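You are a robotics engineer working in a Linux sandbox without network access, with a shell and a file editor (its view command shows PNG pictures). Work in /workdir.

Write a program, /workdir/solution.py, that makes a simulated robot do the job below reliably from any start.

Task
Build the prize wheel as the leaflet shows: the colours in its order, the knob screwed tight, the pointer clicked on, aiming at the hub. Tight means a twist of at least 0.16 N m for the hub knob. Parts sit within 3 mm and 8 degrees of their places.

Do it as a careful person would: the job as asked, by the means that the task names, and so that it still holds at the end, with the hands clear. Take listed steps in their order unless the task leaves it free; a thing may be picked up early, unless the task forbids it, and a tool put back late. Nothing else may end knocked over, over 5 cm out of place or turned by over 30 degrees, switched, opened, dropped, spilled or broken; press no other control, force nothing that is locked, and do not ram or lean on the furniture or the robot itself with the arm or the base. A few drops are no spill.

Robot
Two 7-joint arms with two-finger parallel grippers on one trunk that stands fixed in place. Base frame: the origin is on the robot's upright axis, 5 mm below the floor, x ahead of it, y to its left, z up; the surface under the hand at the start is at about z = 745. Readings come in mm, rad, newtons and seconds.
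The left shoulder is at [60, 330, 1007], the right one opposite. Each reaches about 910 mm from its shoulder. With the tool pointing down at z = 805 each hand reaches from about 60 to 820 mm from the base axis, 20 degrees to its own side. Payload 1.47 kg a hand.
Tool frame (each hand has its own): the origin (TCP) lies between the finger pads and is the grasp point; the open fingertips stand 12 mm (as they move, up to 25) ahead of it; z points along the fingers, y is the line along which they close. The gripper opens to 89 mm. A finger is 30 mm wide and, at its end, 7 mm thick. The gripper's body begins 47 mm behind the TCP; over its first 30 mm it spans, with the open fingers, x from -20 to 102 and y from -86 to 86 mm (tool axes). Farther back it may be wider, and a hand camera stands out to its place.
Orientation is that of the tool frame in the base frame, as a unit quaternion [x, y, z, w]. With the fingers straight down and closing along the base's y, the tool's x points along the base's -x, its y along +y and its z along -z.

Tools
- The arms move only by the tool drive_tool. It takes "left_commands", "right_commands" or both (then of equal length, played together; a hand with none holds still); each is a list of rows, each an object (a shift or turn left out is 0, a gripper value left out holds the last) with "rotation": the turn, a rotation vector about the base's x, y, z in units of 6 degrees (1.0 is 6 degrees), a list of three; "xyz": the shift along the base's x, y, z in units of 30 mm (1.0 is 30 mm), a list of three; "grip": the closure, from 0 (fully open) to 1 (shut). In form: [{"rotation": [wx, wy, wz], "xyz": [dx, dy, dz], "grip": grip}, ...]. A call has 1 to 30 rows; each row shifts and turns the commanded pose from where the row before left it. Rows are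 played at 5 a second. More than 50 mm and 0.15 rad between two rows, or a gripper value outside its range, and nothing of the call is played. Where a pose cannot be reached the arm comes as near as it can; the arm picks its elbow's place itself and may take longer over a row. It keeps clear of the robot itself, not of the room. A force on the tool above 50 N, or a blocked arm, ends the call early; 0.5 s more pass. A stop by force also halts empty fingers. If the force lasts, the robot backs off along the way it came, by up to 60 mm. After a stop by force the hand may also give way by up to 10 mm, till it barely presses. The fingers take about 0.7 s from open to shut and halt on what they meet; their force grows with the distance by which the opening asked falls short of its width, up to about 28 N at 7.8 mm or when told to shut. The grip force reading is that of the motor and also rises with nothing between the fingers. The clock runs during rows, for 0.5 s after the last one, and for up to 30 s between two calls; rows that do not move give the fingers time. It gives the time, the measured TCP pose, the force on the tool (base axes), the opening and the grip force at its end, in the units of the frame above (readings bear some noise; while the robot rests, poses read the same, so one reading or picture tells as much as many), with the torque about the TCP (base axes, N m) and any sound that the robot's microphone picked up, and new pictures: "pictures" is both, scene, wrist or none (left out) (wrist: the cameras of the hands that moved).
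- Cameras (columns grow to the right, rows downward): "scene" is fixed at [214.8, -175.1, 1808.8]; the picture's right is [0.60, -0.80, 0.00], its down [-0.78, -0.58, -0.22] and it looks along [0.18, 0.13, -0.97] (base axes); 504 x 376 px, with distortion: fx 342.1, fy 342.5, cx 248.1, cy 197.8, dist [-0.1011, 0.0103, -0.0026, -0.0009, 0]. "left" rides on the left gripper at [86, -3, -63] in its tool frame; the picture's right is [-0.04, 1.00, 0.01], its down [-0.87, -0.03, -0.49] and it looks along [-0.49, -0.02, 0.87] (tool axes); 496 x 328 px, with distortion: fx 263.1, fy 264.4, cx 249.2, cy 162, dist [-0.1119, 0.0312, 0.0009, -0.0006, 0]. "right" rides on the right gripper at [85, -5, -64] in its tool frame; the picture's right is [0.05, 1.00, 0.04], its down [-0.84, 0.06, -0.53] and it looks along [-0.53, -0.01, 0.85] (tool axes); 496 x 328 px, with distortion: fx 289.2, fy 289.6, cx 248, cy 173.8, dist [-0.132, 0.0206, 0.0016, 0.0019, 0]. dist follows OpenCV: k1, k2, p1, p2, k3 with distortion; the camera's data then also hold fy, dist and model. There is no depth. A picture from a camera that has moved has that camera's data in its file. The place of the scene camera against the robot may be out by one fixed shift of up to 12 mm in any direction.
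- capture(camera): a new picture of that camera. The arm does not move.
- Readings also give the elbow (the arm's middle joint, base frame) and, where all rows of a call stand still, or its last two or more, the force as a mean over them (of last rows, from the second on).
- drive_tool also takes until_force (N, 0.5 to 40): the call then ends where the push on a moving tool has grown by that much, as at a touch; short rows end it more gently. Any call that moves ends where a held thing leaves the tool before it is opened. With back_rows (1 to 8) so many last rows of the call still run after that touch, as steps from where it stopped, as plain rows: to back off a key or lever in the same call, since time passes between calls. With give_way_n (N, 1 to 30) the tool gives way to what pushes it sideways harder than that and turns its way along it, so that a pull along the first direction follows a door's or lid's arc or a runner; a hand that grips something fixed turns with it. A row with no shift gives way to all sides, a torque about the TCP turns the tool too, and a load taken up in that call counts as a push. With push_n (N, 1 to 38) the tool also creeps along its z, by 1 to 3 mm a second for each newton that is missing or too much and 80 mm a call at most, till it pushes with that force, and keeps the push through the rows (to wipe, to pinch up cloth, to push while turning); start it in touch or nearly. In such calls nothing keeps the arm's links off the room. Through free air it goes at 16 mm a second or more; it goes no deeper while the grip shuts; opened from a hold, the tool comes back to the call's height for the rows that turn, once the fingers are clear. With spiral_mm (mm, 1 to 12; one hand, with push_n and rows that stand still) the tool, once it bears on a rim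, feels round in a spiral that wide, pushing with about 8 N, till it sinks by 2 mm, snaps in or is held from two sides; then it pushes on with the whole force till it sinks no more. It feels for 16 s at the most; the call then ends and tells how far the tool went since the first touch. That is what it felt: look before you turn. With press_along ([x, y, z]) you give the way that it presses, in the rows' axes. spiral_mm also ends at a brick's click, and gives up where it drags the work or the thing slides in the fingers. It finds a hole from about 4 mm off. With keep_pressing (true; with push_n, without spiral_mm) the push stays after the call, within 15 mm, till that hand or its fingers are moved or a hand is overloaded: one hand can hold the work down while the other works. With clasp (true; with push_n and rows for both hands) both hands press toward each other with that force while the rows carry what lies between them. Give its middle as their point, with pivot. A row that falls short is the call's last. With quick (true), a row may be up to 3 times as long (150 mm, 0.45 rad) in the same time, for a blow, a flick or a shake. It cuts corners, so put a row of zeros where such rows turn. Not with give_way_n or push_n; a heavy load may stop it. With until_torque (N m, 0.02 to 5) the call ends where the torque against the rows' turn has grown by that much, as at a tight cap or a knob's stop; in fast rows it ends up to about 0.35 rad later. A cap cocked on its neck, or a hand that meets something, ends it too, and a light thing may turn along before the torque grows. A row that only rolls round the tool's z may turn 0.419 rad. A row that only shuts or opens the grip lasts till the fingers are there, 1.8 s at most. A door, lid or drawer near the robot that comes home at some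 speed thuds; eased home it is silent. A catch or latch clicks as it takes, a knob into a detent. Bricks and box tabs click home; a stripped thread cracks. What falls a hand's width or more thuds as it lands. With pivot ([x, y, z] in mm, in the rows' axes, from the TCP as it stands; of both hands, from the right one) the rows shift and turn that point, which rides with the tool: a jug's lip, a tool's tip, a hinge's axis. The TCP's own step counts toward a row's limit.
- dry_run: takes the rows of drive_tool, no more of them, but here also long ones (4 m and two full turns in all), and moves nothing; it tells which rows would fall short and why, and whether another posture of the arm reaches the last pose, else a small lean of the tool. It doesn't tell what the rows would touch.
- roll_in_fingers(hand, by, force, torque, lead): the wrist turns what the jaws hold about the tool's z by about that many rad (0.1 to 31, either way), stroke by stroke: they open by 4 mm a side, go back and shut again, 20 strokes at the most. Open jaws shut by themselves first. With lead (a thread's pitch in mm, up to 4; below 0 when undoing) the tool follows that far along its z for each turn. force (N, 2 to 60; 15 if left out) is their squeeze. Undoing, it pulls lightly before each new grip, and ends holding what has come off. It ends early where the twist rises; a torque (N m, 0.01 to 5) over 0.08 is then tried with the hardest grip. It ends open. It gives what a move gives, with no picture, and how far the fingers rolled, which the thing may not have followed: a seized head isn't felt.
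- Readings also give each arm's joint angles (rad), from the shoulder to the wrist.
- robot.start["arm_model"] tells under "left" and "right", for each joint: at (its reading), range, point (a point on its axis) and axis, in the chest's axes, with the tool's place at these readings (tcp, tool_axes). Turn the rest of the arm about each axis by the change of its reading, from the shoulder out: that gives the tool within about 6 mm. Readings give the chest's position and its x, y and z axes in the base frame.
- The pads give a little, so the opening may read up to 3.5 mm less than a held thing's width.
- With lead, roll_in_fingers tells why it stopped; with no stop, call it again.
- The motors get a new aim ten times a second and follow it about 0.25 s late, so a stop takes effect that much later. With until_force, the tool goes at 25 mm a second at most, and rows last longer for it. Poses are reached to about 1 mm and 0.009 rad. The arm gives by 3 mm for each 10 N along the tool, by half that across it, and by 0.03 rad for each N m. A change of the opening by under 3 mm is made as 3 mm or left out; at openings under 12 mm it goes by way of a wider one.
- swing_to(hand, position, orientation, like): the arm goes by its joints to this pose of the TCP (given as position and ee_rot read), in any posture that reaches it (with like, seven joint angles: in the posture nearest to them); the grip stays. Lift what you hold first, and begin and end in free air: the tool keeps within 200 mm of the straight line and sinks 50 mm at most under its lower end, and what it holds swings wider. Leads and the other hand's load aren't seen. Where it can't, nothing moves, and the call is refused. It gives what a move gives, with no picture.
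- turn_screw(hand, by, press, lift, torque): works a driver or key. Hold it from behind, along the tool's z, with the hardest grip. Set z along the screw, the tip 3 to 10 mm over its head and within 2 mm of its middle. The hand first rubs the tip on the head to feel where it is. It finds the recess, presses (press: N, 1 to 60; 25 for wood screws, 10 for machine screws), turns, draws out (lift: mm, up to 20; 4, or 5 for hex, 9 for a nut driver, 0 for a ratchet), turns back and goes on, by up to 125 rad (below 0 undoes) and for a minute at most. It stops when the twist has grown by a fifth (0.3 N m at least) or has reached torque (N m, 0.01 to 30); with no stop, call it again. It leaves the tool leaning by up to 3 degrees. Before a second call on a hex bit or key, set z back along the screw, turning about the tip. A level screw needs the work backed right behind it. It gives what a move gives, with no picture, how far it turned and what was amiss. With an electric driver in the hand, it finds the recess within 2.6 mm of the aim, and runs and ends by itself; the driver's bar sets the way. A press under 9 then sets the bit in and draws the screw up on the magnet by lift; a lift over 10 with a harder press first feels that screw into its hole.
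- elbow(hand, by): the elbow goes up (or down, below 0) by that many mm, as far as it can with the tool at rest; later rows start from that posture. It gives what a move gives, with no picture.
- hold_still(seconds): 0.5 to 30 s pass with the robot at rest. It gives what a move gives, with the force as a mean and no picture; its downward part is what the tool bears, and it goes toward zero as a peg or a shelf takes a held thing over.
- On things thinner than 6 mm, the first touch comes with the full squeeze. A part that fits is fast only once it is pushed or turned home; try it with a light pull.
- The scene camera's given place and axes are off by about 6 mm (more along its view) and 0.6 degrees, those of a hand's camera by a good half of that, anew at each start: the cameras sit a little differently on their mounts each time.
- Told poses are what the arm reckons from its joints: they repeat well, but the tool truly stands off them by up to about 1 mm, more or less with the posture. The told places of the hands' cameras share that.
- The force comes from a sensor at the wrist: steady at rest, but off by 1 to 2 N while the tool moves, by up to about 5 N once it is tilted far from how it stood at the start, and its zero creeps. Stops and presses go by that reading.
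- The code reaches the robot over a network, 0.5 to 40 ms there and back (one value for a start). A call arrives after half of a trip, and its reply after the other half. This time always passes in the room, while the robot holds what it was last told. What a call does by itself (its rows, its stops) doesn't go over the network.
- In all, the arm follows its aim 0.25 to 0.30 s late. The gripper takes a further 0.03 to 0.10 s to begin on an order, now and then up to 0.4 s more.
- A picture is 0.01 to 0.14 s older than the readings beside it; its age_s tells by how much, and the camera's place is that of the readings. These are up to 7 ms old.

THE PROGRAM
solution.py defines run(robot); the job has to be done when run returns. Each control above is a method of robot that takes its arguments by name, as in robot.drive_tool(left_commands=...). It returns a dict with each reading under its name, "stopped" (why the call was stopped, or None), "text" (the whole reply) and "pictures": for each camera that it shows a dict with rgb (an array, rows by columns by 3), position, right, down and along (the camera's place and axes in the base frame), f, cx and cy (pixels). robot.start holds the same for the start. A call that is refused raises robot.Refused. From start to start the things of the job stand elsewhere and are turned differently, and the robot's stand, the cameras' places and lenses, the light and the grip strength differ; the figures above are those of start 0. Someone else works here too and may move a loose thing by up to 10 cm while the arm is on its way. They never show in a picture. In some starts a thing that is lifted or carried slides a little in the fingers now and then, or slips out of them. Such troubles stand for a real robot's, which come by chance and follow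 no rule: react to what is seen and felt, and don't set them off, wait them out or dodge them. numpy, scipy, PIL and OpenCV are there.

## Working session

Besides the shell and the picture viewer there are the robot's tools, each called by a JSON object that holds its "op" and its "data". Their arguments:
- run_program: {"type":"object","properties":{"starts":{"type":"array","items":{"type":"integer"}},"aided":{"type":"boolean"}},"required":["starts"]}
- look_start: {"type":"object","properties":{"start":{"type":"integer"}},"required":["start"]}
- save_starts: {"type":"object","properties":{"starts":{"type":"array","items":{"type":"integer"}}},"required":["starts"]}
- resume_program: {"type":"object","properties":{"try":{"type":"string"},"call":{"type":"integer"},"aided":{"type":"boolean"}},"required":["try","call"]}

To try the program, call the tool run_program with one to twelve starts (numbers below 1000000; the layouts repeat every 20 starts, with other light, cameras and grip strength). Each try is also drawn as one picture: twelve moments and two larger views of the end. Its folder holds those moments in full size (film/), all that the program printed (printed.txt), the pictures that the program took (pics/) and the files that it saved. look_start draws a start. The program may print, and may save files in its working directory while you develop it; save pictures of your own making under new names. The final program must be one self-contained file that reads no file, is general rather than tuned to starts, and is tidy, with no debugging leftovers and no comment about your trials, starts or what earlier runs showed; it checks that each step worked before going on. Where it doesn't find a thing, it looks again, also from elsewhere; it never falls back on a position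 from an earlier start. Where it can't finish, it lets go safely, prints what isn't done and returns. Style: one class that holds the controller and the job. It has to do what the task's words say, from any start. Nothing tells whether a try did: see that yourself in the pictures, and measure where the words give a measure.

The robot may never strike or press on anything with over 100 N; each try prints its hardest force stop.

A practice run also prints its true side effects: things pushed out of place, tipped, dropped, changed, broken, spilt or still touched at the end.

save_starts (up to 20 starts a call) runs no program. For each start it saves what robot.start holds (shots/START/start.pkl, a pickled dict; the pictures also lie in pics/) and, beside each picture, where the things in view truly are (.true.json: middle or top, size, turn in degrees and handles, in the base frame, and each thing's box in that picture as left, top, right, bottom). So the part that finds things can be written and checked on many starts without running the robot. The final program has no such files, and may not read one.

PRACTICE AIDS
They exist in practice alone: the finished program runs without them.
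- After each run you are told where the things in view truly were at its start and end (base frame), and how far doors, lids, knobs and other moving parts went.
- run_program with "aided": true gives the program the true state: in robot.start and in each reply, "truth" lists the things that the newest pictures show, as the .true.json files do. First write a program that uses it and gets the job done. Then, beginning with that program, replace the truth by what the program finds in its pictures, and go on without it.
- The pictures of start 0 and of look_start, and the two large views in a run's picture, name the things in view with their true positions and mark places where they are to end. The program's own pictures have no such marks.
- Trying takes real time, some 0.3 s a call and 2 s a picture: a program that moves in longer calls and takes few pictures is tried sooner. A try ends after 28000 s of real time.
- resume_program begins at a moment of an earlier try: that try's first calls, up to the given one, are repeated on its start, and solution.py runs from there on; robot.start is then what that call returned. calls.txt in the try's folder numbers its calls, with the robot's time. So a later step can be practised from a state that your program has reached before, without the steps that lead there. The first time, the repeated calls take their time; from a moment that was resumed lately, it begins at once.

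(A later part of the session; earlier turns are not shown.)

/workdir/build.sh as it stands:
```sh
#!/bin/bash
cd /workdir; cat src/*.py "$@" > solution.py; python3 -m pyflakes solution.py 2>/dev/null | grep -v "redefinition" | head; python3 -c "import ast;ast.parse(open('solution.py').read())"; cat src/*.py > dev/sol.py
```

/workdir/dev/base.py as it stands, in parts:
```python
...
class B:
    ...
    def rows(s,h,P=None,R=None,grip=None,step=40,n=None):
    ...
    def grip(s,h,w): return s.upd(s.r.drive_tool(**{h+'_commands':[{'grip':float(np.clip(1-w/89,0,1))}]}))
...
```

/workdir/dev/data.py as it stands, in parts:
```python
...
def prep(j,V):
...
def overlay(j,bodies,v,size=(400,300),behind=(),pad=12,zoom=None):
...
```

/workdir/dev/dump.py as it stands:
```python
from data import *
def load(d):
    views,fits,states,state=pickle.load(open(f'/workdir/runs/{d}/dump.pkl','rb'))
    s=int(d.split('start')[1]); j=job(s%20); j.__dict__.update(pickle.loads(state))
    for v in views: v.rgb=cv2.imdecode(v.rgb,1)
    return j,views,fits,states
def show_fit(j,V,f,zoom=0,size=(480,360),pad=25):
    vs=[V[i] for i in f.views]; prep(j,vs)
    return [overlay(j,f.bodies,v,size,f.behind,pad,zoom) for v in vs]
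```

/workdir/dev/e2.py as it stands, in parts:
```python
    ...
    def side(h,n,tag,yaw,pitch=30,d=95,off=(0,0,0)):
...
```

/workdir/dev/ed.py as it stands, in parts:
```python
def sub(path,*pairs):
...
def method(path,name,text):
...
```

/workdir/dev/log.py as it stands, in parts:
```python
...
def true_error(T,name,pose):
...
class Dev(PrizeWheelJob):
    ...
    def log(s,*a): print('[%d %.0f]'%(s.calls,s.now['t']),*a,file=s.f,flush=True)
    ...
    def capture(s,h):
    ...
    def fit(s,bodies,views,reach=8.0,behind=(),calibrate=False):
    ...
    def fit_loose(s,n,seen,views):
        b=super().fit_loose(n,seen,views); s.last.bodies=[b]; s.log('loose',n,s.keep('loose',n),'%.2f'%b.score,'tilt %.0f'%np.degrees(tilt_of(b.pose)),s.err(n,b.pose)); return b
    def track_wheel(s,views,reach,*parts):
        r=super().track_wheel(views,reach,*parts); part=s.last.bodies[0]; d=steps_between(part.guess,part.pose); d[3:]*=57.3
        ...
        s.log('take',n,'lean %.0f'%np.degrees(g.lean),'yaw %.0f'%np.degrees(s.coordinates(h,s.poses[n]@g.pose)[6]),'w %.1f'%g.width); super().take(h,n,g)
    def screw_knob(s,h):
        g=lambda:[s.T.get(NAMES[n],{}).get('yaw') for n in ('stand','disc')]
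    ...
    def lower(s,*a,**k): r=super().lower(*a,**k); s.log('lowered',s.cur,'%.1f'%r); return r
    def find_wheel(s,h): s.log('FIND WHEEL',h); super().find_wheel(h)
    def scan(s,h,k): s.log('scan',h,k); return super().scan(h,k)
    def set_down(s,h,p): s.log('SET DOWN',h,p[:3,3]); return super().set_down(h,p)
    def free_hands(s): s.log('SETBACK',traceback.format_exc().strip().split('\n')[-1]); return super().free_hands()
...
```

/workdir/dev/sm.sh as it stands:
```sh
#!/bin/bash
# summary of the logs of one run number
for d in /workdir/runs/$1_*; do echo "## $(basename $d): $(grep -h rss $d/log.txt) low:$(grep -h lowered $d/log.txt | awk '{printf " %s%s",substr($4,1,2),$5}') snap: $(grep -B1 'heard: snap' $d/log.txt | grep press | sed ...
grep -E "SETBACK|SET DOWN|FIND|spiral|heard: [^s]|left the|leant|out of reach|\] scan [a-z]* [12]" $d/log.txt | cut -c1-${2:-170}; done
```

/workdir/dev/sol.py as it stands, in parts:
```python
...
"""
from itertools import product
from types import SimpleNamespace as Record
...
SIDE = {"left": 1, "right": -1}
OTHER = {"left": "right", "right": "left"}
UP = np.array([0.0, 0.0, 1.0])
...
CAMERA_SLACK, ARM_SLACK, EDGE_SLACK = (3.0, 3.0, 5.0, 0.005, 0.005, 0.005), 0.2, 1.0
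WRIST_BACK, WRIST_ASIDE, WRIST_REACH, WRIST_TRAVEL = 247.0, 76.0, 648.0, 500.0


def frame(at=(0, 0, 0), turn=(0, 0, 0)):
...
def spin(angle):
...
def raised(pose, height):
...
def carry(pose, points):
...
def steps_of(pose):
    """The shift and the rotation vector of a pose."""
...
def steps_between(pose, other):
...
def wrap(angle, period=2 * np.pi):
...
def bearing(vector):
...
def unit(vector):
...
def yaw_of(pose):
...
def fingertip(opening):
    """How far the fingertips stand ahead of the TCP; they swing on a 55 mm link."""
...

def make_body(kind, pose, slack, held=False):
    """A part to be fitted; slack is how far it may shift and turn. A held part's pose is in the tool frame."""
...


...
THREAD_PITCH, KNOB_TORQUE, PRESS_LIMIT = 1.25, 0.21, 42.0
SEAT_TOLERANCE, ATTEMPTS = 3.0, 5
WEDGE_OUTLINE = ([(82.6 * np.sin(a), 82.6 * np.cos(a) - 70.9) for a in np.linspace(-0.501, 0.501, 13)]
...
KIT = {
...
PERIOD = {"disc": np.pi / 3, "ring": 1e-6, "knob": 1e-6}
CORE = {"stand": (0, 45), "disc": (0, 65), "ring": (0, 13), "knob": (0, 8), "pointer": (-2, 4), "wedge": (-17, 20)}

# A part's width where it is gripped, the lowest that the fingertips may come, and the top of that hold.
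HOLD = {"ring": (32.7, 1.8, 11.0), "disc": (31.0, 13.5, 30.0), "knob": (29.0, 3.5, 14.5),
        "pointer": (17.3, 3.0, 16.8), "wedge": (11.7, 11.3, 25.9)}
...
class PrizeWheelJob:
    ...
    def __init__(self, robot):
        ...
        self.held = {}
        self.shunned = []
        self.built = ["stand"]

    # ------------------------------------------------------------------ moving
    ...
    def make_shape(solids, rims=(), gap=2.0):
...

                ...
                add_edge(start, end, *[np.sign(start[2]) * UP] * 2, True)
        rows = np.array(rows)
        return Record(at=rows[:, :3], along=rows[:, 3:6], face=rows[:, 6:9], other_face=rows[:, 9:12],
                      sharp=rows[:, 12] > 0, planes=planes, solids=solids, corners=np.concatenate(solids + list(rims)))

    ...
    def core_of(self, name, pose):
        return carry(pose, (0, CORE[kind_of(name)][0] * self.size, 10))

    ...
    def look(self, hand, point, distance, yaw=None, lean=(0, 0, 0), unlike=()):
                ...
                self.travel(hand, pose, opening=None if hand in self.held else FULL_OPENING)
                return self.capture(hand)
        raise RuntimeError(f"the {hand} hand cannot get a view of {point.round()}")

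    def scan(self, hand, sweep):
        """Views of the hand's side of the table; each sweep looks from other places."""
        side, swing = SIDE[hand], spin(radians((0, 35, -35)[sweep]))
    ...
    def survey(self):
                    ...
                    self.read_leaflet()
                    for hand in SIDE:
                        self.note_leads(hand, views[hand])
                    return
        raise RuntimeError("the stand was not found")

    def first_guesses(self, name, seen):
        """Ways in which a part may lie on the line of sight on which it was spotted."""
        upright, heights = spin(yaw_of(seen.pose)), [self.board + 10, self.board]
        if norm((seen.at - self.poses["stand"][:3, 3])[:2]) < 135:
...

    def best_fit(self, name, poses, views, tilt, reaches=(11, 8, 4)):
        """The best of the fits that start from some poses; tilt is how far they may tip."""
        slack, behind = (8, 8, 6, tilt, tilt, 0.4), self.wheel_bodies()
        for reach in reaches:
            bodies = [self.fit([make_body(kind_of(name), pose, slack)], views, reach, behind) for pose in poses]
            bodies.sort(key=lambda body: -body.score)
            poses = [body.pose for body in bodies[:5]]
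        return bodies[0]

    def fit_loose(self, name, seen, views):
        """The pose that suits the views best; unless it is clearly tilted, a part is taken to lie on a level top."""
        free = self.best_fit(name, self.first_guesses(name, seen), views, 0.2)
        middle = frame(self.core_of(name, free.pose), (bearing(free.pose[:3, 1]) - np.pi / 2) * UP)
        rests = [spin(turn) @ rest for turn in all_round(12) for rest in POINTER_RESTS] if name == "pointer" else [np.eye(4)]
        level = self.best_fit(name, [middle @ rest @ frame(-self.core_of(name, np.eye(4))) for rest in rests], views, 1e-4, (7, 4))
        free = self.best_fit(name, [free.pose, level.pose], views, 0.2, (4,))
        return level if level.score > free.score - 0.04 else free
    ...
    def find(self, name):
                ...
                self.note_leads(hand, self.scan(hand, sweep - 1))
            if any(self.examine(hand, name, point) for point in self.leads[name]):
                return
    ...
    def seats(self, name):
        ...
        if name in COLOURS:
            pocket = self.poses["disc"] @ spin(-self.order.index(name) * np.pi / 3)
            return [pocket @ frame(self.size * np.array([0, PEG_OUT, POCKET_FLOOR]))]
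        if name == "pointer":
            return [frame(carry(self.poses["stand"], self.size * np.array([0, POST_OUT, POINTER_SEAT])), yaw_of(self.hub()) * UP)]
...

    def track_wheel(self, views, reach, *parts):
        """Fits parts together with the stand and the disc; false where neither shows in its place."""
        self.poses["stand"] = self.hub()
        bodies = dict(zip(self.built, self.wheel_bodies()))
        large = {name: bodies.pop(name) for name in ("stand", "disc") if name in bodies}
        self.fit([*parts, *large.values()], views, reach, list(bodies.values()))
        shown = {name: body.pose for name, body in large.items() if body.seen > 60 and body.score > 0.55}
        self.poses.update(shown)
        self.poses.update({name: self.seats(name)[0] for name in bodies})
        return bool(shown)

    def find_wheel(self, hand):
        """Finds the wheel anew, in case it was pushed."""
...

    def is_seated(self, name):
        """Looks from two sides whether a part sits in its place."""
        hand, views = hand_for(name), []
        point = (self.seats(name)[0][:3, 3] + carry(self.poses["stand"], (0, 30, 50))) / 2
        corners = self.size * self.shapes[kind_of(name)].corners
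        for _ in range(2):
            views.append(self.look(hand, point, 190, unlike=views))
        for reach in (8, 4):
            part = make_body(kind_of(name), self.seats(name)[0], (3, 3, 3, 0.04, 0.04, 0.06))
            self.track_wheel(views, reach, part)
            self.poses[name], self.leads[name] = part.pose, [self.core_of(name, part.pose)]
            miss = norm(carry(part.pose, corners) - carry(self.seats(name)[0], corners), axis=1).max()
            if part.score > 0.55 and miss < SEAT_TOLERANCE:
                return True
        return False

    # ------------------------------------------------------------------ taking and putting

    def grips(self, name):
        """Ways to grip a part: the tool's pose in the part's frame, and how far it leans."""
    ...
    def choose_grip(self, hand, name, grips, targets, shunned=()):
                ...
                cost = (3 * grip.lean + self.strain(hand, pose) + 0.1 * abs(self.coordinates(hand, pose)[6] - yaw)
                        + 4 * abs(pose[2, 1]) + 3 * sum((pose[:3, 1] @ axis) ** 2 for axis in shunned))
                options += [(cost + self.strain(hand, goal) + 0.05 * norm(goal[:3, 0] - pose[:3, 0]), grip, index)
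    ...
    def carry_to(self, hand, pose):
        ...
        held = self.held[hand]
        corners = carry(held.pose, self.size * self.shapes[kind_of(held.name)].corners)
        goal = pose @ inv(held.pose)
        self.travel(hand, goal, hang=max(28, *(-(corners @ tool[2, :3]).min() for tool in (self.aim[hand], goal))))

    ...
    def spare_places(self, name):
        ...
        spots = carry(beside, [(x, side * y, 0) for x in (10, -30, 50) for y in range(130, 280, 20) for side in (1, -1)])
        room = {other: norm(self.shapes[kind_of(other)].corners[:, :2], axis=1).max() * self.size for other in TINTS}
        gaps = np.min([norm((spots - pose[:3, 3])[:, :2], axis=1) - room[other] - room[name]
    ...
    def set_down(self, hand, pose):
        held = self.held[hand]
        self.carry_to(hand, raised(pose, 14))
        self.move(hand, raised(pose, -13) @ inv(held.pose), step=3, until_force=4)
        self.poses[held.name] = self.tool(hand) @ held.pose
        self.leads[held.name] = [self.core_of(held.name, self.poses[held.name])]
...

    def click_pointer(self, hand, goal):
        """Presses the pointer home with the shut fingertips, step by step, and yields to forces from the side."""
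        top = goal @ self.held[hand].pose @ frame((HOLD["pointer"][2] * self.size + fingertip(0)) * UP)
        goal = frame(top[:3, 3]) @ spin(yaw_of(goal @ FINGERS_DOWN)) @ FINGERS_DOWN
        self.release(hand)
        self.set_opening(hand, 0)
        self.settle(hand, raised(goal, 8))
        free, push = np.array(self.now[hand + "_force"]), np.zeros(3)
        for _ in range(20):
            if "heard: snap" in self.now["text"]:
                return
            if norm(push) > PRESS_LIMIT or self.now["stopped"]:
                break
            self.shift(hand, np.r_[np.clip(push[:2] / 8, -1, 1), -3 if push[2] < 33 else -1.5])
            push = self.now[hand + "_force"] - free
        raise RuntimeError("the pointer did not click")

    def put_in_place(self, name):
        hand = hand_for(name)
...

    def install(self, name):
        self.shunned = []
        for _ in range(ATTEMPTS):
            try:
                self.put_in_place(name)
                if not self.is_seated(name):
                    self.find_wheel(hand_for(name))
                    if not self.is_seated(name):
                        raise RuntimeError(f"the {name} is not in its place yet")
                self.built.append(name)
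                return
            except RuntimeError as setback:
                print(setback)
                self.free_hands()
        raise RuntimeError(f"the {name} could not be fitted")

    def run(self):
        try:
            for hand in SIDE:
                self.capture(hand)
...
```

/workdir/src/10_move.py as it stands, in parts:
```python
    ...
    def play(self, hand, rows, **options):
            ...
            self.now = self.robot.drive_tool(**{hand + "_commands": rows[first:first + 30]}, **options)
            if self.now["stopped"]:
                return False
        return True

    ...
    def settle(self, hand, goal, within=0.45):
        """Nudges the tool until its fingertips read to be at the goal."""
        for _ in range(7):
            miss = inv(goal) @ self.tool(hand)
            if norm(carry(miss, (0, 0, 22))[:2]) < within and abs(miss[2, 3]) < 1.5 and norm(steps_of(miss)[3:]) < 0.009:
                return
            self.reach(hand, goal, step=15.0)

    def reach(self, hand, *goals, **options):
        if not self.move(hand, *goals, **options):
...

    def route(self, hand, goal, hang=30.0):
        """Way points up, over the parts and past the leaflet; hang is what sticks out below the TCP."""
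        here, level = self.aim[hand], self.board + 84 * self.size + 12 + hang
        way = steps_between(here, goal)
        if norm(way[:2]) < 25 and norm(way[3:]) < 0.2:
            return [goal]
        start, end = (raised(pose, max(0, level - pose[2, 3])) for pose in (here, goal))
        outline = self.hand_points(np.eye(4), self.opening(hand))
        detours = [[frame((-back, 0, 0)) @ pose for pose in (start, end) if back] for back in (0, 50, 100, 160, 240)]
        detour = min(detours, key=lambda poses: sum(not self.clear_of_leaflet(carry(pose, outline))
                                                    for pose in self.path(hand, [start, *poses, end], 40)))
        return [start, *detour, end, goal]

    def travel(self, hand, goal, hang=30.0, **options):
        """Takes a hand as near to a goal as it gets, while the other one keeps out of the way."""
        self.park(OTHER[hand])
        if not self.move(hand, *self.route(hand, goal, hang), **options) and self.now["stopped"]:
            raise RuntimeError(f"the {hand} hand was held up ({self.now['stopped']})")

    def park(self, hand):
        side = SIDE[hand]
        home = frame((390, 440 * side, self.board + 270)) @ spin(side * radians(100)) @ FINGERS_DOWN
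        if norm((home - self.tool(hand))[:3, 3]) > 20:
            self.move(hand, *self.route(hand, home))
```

View /workdir/tmp/a.png

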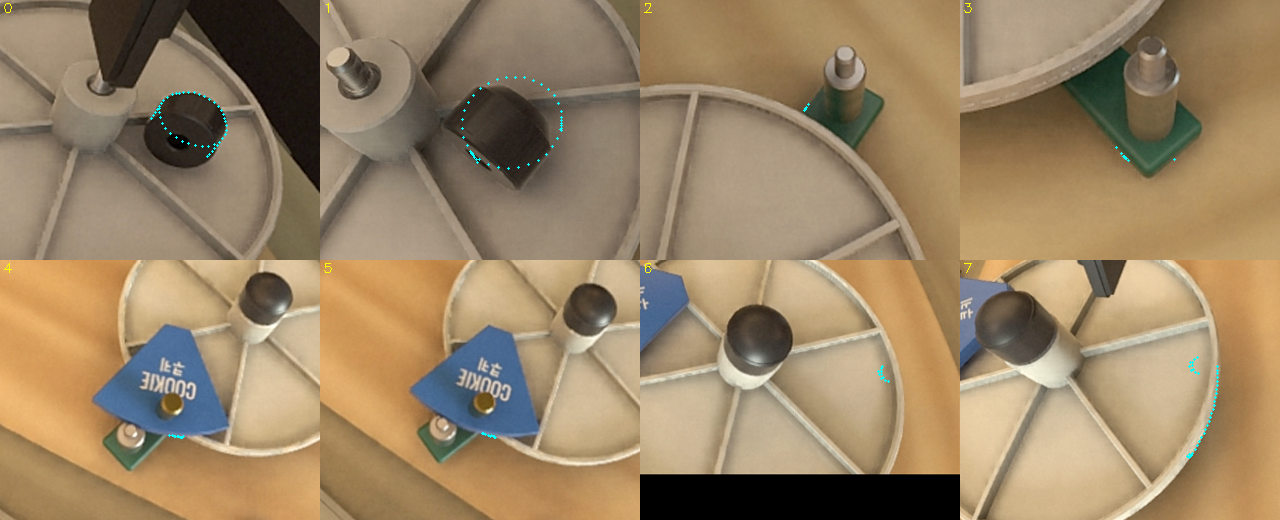

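```bash
cd /workdir && cp -r src tmp/src_v17 && ./py - <<'EOF'
from ed import *
# ---------------- head
sub('00',
'''WRIST_BACK, WRIST_ASIDE, WRIST_REACH, WRIST_TRAVEL = 247.0, 76.0, 648.0, 500.0
''','''WRIST_BACK, WRIST_ASIDE, WRIST_REACH, WRIST_TRAVEL = 247.0, 76.0, 648.0, 500.0
PARK_POSTURE = [-2.5, 0.65, 2.4, 2.3, -0.45, 1.4, -1.3]
''',
'''def make_body(''','''def pocket(index, size=1.0):
    """A wedge's pose in the disc's frame; the pockets count clockwise."""
    return spin(-index * np.pi / 3) @ frame(size * np.array([0, PEG_OUT, POCKET_FLOOR]))


def make_body(''',
'''CORE = {''','''# The middle of a part's plain face as its place along y and its radius, and the height of that middle.
CORE_HEIGHT = 8.5
CORE = {''',
'"knob": (29.0, 3.5, 14.5)','"knob": (29.0, 4.5, 14.5)',
'''        self.shunned = []
''','''        self.shunned = []
        self.clicked = False
''')
# ---------------- move
sub('10','''            if self.now["stopped"]:
                return False
''','''            self.clicked |= "heard: snap" in self.now["text"]
            if self.now["stopped"]:
                return False
''')
method('10','route','''
    def route(self, hand, goal, hang=30.0):
        """Way points up, over the parts and past the leaflet to above a goal; hang sticks out below the TCP."""
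        here, level = self.aim[hand], self.board + 84 * self.size + 12 + hang
        way = steps_between(here, goal)
        if norm(way[:2]) < 25 and norm(way[3:]) < 0.2 and goal[2, 3] < level:
            return [here]
        start, end = (raised(pose, max(0, level - pose[2, 3])) for pose in (here, goal))
        outline = self.hand_points(np.eye(4), self.opening(hand))
        detours = [[frame((-back, 0, 0)) @ pose for pose in (start, end) if back] for back in (0, 50, 100, 160, 240)]
        detour = min(detours, key=lambda poses: sum(not self.clear_of_leaflet(carry(pose, outline))
                                                    for pose in self.path(hand, [start, *poses, end], 40)))
        return [start, *detour, end]
''')
method('10','travel','''
    def travel(self, hand, goal, hang=30.0, **options):
        """Takes a hand as near to a goal as it gets, feeling its way down, while the other one keeps away."""
        self.park(OTHER[hand])
        if not self.move(hand, *self.route(hand, goal, hang), **options) and not self.now["stopped"]:
            self.unwind(hand)
            self.move(hand, *self.route(hand, goal, hang))
        if not self.now["stopped"] and norm((goal - self.aim[hand])[:3, 3]) > 3:
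            self.move(hand, goal, step=15, until_force=8)
        if self.now["stopped"]:
            raise RuntimeError(f"the {hand} hand was held up ({self.now['stopped']})")
''')
open('/workdir/src/10_move.py','a').write('''    def unwind(self, hand):
        """Parks an arm in the posture that leaves its shoulder most room."""
        self.park(hand)
        with suppress(self.robot.Refused):
            self.now = self.robot.swing_to(hand=hand, position=self.now[hand + "_position"],
                                           orientation=self.now[hand + "_ee_rot"], like=PARK_POSTURE)
            self.aim[hand] = self.tool(hand)

''')
sub('00','from itertools import product','from contextlib import suppress\nfrom itertools import product')
# ---------------- fit
sub('30','''        rows = np.array(rows)
''','''        rows, corners = np.array(rows), np.concatenate(solids)
''','''sharp=rows[:, 12] > 0, planes=planes, solids=solids, corners=np.concatenate(solids + list(rims)))''',
'''sharp=rows[:, 12] > 0, planes=planes, corners=corners, radius=norm(corners[:, :2], axis=1).max())''')
sub('40','''(0, CORE[kind_of(name)][0] * self.size, 10))''','''self.size * np.array([0, CORE[kind_of(name)][0], CORE_HEIGHT]))

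    def corners_of(self, name, pose):
        return carry(pose, self.size * self.shapes[kind_of(name)].corners)''')
# ---------------- look
sub('50','''[self.board + 10, self.board]''','''[self.board + 9, self.board - 1]''')
method('50','best_fit','''
    def best_fit(self, name, poses, views, tilt, reaches=(11, 8, 4)):
        """The best of the fits that start from some poses; tilt is how far they may tip."""
        kind, slack, behind = kind_of(name), (8, 8, 6, tilt, tilt, 0.4), list(self.wheel_bodies().values())
        for reach in reaches:
            bodies = [self.fit([make_body(kind, pose, slack)], views, reach, behind) for pose in poses]
            for body in bodies:
                above_table = self.corners_of(name, body.pose)[:, 2].min() > self.board - 16
                body.score *= above_table * min(1, body.seen / (2.2 * self.shapes[kind].radius * len(views)))
            bodies.sort(key=lambda body: -body.score)
            poses = [body.pose for body in bodies[:5]]
            if name == "pointer":
                poses += [pose @ frame(2 * CORE_HEIGHT * self.size * UP, (0, np.pi, 0)) for pose in poses[:2]]
        return bodies[0]
''')
sub('50','views, 1e-4, (7, 4))','views, 1e-4, (7, 6, 4))','views, 0.2, (4,))','views, 0.2, (5, 4))')
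method('50','examine','''
    def note_ledge(self, name, view):
        """Keeps the fingers from closing across the board's edge, where a low part lies beside it."""
        if name in ("ring", "knob") and self.poses[name][2, 3] < self.board - 6:
            ground = self.ground_map(view, self.board)
            out = norm((ground.at - self.poses[name][:3, 3])[..., :2], axis=2)
            self.shunned.append(spin(np.angle(ground.edges[(out > 21) & (out < 48)].sum()) / 2)[:3, 0])

    def examine(self, hand, name, point):
        """Locates a loose part near a point from two sides, or from three if in doubt; false where it isn't there."""
        views = []
        for distance, within, enough in ((200, 140, None), (155, 30, 0.72), (155, 30, 0.55)):
            views.append(self.look(hand, point, distance + 40 * (name == "disc"), unlike=views))
            sightings = [seen for seen in self.spot(name, [self.ground_map(views[-1], point[2])])
                         if norm(seen.at - point) < within]
            if sightings:
                seen = max(sightings, key=lambda seen: seen.score - norm(seen.at - point) / 600)
                point = seen.at
            elif len(views) < 3:
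                break
            if enough and (body := self.fit_loose(name, seen, views)).score > enough:
                self.poses[name], self.leads[name] = body.pose, [self.core_of(name, body.pose)]
                self.note_ledge(name, views[-1])
                return True
        return False
''')
sub('50','''            if any(self.examine(hand, name, point) for point in self.leads[name]):''',
'''                self.leads[name].append(carry(self.hub(), (0, 0, 46 if "disc" in self.built else 27)))
            if any(self.examine(hand, name, point) for point in self.leads[name]):''')
# ---------------- wheel
sub('60','''            pocket = self.poses["disc"] @ spin(-self.order.index(name) * np.pi / 3)
            return [pocket @ frame(self.size * np.array([0, PEG_OUT, POCKET_FLOOR]))]
''','''            return [self.poses["disc"] @ pocket(self.order.index(name), self.size)]
''')
method('60','wheel_bodies','''
    def note_built(self, name):
        """Counts a part as built; the wedges become a part of the disc's shape."""
        self.built.append(name)
        wedges = [carry(pocket(index), solid) for index, colour in enumerate(self.order) if colour in self.built
                  for solid in KIT["wedge"]["solids"]]
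        self.shapes["disc"] = self.make_shape(**dict(KIT["disc"], solids=KIT["disc"]["solids"] + wedges))

    def wheel_bodies(self):
        return {name: make_body(name, self.poses[name], (1.5, 1.5, 0.4, 1e-4, 1e-4, 0.03))
                for name in self.built if name not in COLOURS}
''')
method('60','track_wheel','''
    def track_wheel(self, views, reach, *parts):
        """Fits parts together with the stand and the disc; false where neither shows in its place."""
        self.poses["stand"] = self.hub()
        bodies = self.wheel_bodies()
        large = {name: bodies.pop(name) for name in ("stand", "disc") if name in bodies}
        self.fit([*parts, *large.values()], views, reach, list(bodies.values()))
        shown = {name: body.pose for name, body in large.items() if body.seen > 60 and body.score > 0.55}
        self.poses.update(shown)
        self.poses.update({name: self.seats(name)[0] for name in self.built if name not in large})
        return list(large)[-1] in shown
''')
sub('60','false where neither shows in its place','false where the upper one does not show in its place')
method('60','find_wheel','''
    def count_pockets(self, view):
        """Turns the disc's pose by whole pockets until its wedges are where the view shows their colours."""
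        disc = self.poses["disc"]
        faces = self.project(view, [carry(disc @ pocket(index, self.size), WEDGE_FACE) for index in range(6)])
        tints = tint_of(np.median(sample(view.smooth, faces), axis=1), np.percentile(view.rgb.max(2), 70))
        gaps = [sum(self.tint_gap(tint, colour) for tint, colour in zip(np.roll(tints, -first, 0), self.order)
                    if colour in self.built) for first in range(6)]
        self.poses["disc"] = disc @ spin(-np.argmin(gaps) * np.pi / 3)

    def find_wheel(self, hand):
        """Finds the wheel anew, in case it was pushed or spun."""
        name, views, known = "disc" if "disc" in self.built else "stand", [], self.poses
        for _ in range(3):
            middle = self.core_of(name, known[name])
            views.append(self.look(hand, middle, 320, unlike=views))
            ground = self.ground_map(views[-1], middle[2])
            outline, turns, _ = self.match_outline(ground, name)
            cell = np.unravel_index(np.argmax(outline * (norm(ground.at - middle, axis=2) < 140)), outline.shape)
            self.poses = known | {part: frame(ground.at[cell] - middle) @ known[part] for part in self.built}
            self.poses[name] = self.poses[name] @ spin(wrap(turns[cell] - yaw_of(known[name]), np.pi / 3))
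            if name == "disc":
                self.count_pockets(views[-1])
            if self.track_wheel(views, 10) and self.track_wheel(views, 5):
                return
            self.poses = known
''')
method('60','is_seated','''
    def is_seated(self, name):
        """Looks from two sides whether a part sits in its place."""
        hand, views = hand_for(name), []
        point = (self.seats(name)[0][:3, 3] + carry(self.poses["stand"], (0, 30, 50))) / 2
        for _ in range(2):
            views.append(self.look(hand, point, 190, unlike=views))
        for reach in (8, 4):
            part = make_body(kind_of(name), self.seats(name)[0], (3, 3, 3, 0.04, 0.04, 0.06))
            self.track_wheel(views, reach, part)
            seat = self.seats(name)[0]
            self.poses[name], self.leads[name] = part.pose, [self.core_of(name, part.pose)]
            shift = norm(self.core_of(name, part.pose) - self.core_of(name, seat))
            rise = abs(self.corners_of(name, part.pose) - self.corners_of(name, seat))[:, 2].max()
            turn = 0 if name in PERIOD else abs(yaw_of(inv(seat) @ part.pose))
            if part.score > 0.55 and max(shift, rise) < SEAT_TOLERANCE and turn < TURN_TOLERANCE:
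                return True
        return False
''')
sub('00','SEAT_TOLERANCE, ATTEMPTS = 3.0, 5','SEAT_TOLERANCE, TURN_TOLERANCE, ATTEMPTS = 3.0, radians(6), 6')
sub('60','3 * sum((pose[:3, 1] @ axis) ** 2 for axis in shunned))','6 * max((abs(pose[:3, 1] @ axis) for axis in shunned), default=0))')
method('60','take','''
    def grasp(self, hand, name, grip):
        """Brings the fingers down round a part and shuts them; gives the way back up."""
        goal = self.poses[name] @ grip.pose
        up = unit(UP - goal[2, 1] * goal[:3, 1])
        self.travel(hand, frame((grip.spare + 16) * up) @ goal, opening=grip.width + 14)
        self.settle(hand, frame((grip.spare + 14) * up) @ goal)
        if not self.move(hand, goal, step=5, until_force=4):
            self.shunned.append(goal[:3, 1])
            if steps_between(goal, self.tool(hand))[2] > grip.spare:
                raise RuntimeError(f"the fingers met something beside the {name}")
            self.move(hand, raised(self.aim[hand], 0.8))
        self.close_on(hand, name, self.poses[name], grip.width)
        return up

    def take(self, hand, name, grip):
        up = self.grasp(hand, name, grip)
        if not self.move(hand, frame(12 * up) @ self.aim[hand], step=5, until_force=8):
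            self.release(hand)
            raise RuntimeError(f"the {name} did not come up")
        self.clicked = False
''')
sub('60','''        corners = carry(held.pose, self.size * self.shapes[kind_of(held.name)].corners)
        goal = pose @ inv(held.pose)
''','''        corners, goal = self.corners_of(held.name, held.pose), pose @ inv(held.pose)
''',
'''norm(self.shapes[kind_of(other)].corners[:, :2], axis=1).max() * self.size''','''self.shapes[kind_of(other)].radius * self.size''',
'''        self.carry_to(hand, raised(pose, 14))
''','''        self.carry_to(hand, raised(pose, 14))
        self.settle(hand, raised(pose, 14) @ inv(held.pose), within=3)
''')
method('60','screw_knob','''
    def press(self, hand, force):
        """Bears down step by step up to a force or a click, and yields to forces from the side."""
        for _ in range(25):
            push = np.subtract(self.now[hand + "_force"], self.unloaded)
            if self.clicked or push[2] > force or norm(push) > PRESS_LIMIT:
                return
            self.shift(hand, np.r_[np.clip(push[:2] / 8, -1, 1), -np.clip((force - push[2]) / 5, 1, 3)])

    def screw_knob(self, hand):
        """Starts the thread with half a turn in one grip, then rolls the knob tight."""
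        self.press(hand, 3)
        knob, tool = frame((self.aim[hand] @ self.held.pop(hand).pose)[:3, 3]), self.aim[hand]
        room = np.clip(self.now[hand + "_joint angles"][6] + 2.6, 0.1, np.pi)
        self.move(hand, *(knob @ spin(-turn) @ inv(knob) @ tool for turn in np.linspace(room / 6, room, 6)),
                  push_n=3, until_torque=0.3)
        for _ in range(6):
            self.now = self.robot.roll_in_fingers(hand=hand, by=25, force=25, torque=KNOB_TORQUE, lead=THREAD_PITCH)
            self.aim[hand] = self.tool(hand)
            if self.now["stopped"]:
                break
        if "torque" not in (self.now["stopped"] or ""):
            raise RuntimeError(f"the knob did not come tight ({self.now['stopped']})")
''')
method('60','click_pointer','''
    def click_pointer(self, hand, goal):
        """Presses the pointer home with the shut fingertips."""
        top = goal @ self.held[hand].pose @ frame((HOLD["pointer"][2] * self.size + fingertip(0)) * UP)
        goal = frame(top[:3, 3]) @ spin(yaw_of(goal @ FINGERS_DOWN)) @ FINGERS_DOWN
        self.release(hand)
        self.set_opening(hand, 0)
        self.settle(hand, raised(goal, 9))
        self.press(hand, PRESS_LIMIT)
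        if not self.clicked:
            raise RuntimeError("the pointer did not click")

    def is_on_spindle(self, name):
        """Whether the knob or the pointer is already on its way down the axle or the pin."""
        *aside, height = (self.poses[name] - self.seats(name)[0])[:3, 3]
        return name in ("knob", "pointer") and norm(aside) < 3 and abs(height) < {"knob": 10, "pointer": 7}[name]
''')
method('60','put_in_place','''
    def bring_to_seat(self, hand, name):
        """Carries a part to its place and lowers it; gives the tool's pose with the part all the way home."""
        index = self.pick_for(name, self.seats(name), lambda grip: name != "knob" or not grip.lean)
        if name == "knob":
            goals = self.seats(name) @ inv(self.held[hand].pose)
            index = np.argmax([self.coordinates(hand, goal)[6] - 5 * self.strain(hand, goal) for goal in goals])
        goal = self.line_up(hand, name, index)
        if name not in COLOURS:
            self.slip_on(hand, goal, {"knob": ENTRY["knob"] * self.size - 1.2, "pointer": 7}.get(name, 4))
        elif self.lower(hand, goal, 4, beyond=0) > 3:
            raise RuntimeError(f"the {name} did not sink into its pocket")
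        return goal

    def grasp_on_spindle(self, hand, name):
        seats = self.seats(name)
        choice = self.choose_grip(hand, name, [grip for grip in self.grips(name) if not grip.lean], seats)
        if not choice:
            raise RuntimeError(f"the {name} sits out of reach")
        self.grasp(hand, name, choice[0])
        goal = seats[choice[1]] @ inv(self.held[hand].pose)
        if name == "pointer":
            self.move(hand, frame((self.aim[hand] - goal)[:3, 3]) @ goal, until_torque=0.1)
        return goal

    def put_in_place(self, name):
        hand = hand_for(name)
        self.find(name)
        if self.lies_on_side(name):
            self.stand_pointer_up()
            self.find(name)
        goal = self.grasp_on_spindle(hand, name) if self.is_on_spindle(name) else self.bring_to_seat(hand, name)
        if name == "knob":
            self.screw_knob(hand)
        if name == "pointer" and not self.clicked:
            self.click_pointer(hand, goal)
        self.release(hand)
''')
method('60','install','''
    def install(self, name):
        self.shunned = []
        for attempt in range(ATTEMPTS):
            try:
                if attempt:
                    self.free_hands()
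                self.put_in_place(name)
                if not self.is_seated(name):
                    self.find_wheel(hand_for(name))
                    if not self.is_seated(name):
                        raise RuntimeError(f"the {name} is not in its place yet")
                self.note_built(name)
                return
            except RuntimeError as setback:
                print(setback)
        self.free_hands()
        raise RuntimeError(f"the {name} could not be fitted")
''')
sub('60','''                self.capture(hand)
            self.survey()''','''                self.capture(hand)
                self.park(hand)
            for hand in SIDE:
                self.unwind(hand)
            self.survey()''',
'''        for hand in SIDE:
            self.park(hand)
''','''        for hand in SIDE:
            if hand in self.held:
                self.move(hand, raised(self.aim[hand], self.board - self.aim[hand][2, 3]), step=8, until_force=4)
                self.release(hand)
            self.park(hand)
''')
sub('10','''and norm(steps_of(miss)[3:]) < 0.009:
                return
            self.reach(hand, goal, step=15.0)
''','''and norm(steps_of(miss)[3:]) < 0.009:
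                break
            self.reach(hand, goal, step=15.0)
        self.unloaded = self.now[hand + "_force"]
''','until its fingertips read to be at the goal."""','until its fingertips read to be at a goal in free air, and notes the force there."""')
sub('00','''        self.clicked = False
''','''        self.unloaded = np.zeros(3)
        self.clicked = False
''')
sub('dev/log.py','''    def scan(s''','''    def unwind(s,h):
        q=s.now[h+'_joint angles']; super().unwind(h); s.log('UNWIND' if s.calls>8 else 'unwind',h,q,s.now[h+'_joint angles'])
    def scan(s''')
sub('dev/sm.sh','SETBACK|','SETBACK|UNWIND|')
EOF
python3 --version; tail -22 src/10_move.py; ./build.sh dev/log.py; ./py tmp/t.py
```

```text
Python 3.13.15
        if not self.move(hand, *self.route(hand, goal, hang), **options) and not self.now["stopped"]:
            self.unwind(hand)
            self.move(hand, *self.route(hand, goal, hang))
        if not self.now["stopped"] and norm((goal - self.aim[hand])[:3, 3]) > 3:
            self.move(hand, goal, step=15, until_force=8)
        if self.now["stopped"]:
            raise RuntimeError(f"the {hand} hand was held up ({self.now['stopped']})")

    def park(self, hand):
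        side = SIDE[hand]
        home = frame((390, 440 * side, self.board + 270)) @ spin(side * radians(100)) @ FINGERS_DOWN
        if norm((home - self.tool(hand))[:3, 3]) > 20:
            self.move(hand, *self.route(hand, home))

    def unwind(self, hand):
        """Parks an arm in the posture that leaves its shoulder most room."""
        self.park(hand)
        with suppress(self.robot.Refused):
            self.now = self.robot.swing_to(hand=hand, position=self.now[hand + "_position"],
                                           orientation=self.now[hand + "_ee_rot"], like=PARK_POSTURE)
            self.aim[hand] = self.tool(hand)

21 pointer 0.8073134080553239 [-0.5   0.2   0.56 -0.24 -1.89] -8.965484321360764
22 pointer 0.8102250381340523 [-0.38 -0.26  0.67 -3.99  1.  ] 17.58972336210335
25 pointer 0.8227011919871666 [ 0.24  1.09 -1.12 -5.68  1.  ] 17.589716786934908
29 ring 0.8275302637892942 [ 0.03 -0.48  0.16  0.   -0.71] -4.3754891595139505
30 pointer 0.8537242740510311 [-0.23  0.01  0.32  0.21 -0.75] -9.595331119713585
32 knob 0.8216481901201433 [ 0.   -0.11 -0.12  0.   -1.15] -12.1623812382607
37 pointer 0.8400215990580714 [ 0.    0.87 -0.92  4.98  1.  ] 17.589648093584138
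38 ring 0.8592351785870526 [-0.42  1.13  0.46  0.    0.37] -28.799991243248517
42 pointer 0.8188938562804987 [-0.42  0.51 -0.69 -3.62  1.  ] 17.589763049766002
```

```bash
cd /workdir && cat > tmp/re.py <<'EOF'
from dump import *
ims=[]
def redo(d,name,ks=None):
    j,V,F,S=load(d); j.__dict__.update(pickle.loads(S[name])); j.clicked=False
    for k,f in enumerate(F):
        if f.tag=='loose' and f.name==name and (ks is None or k in ks):
            vs=[V[i] for i in f.views]; prep(j,vs); T=vs[1].truth; it=iter(vs+vs); j.look=lambda *a,**k:next(it); got=[]; j.shunned=[]
            j.fit_loose=lambda *a:(got.append(PrizeWheelJob.fit_loose(j,*a)),got[-1])[1]
            import time; t=time.time()
            ok=j.examine(hand_for(name),name,np.array(T[NAMES[name]]['centre']))
            if not got: print(d,k,'not spotted'); continue
            b=got[-1]; print(d,k,ok,len(got),'%.2f'%b.score,true_error(T,name,b.pose),[np.degrees(bearing(a)) for a in j.shunned],j.T['wheel parts board']['yaw'],'%.1fs'%(time.time()-t))
            ims.extend(overlay(j,[b],v,(260,230),pad=40) for v in vs[:2])
if __name__=='__main__':
    redo('017_start5','pointer'); redo('017_start11','ring',[2,3]); redo('017_start17','knob',[15]); redo('017_start4','blue',[18]); redo('016_start2','pointer')
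    mont(ims,6)
EOF
./py tmp/re.py 2>&1 | tail -20 || true; mv tmp/re.py tmp/redo.py; ./py tmp/redo.py
```

```text
Traceback (most recent call last):
  File "/workdir/tmp/re.py", line 1, in <module>
    from dump import *
  File "/workdir/dev/dump.py", line 1, in <module>
    from data import *
  File "/workdir/dev/data.py", line 1, in <module>
    import sys,glob,pickle,os
AttributeError: module 're' has no attribute 'compile' (consider renaming '/workdir/tmp/re.py' since it has the same name as the standard library module named 're' and prevents importing that standard library module)
017_start5 38 True 1 0.87 [ 0.26  0.42  0.53 -4.16  1.  ] [] -97.0 3.8s
017_start5 40 True 1 0.88 [ 0.17  0.12  0.27 -0.82 -0.  ] [] -97.0 3.8s
017_start5 43 True 1 0.83 [-0.24  0.19 -0.33 -0.78 -0.  ] [] -97.0 3.8s
017_start5 46 True 1 0.84 [-0.35  0.44 -0.46 -1.03 -0.  ] [] -97.0 3.9s
017_start5 49 True 1 0.81 [-0.19  0.13 -0.67 -0.63 -0.  ] [] -97.0 4.0s
017_start5 52 True 1 0.85 [-0.14  0.17 -0.35 -0.68 -0.  ] [] -97.0 4.0s
017_start11 2 True 1 0.87 [-0.65 -0.33  0.88 -0.    0.  ] [np.float64(-13.360929186433802)] -102.0 0.6s
017_start17 15 False 2 0.54 [ -2.52  -1.58   0.65   0.   -80.54] [] -86.0 1.6s
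017_start4 18 True 1 0.80 [ 0.8  -0.59  1.35 -0.39  0.28] [] -82.0 2.5s
016_start2 2 True 1 0.83 [-0.42  0.52 -1.23 -3.58  1.  ] [] -99.0 3.5s
016_start2 3 True 1 0.84 [ 0.91  0.8  -0.58 -3.9   1.  ] [] -99.0 3.3s
016_start2 5 True 1 0.76 [ 0.25  1.19 -0.93 -0.37  0.  ] [] -99.0 3.3s
```

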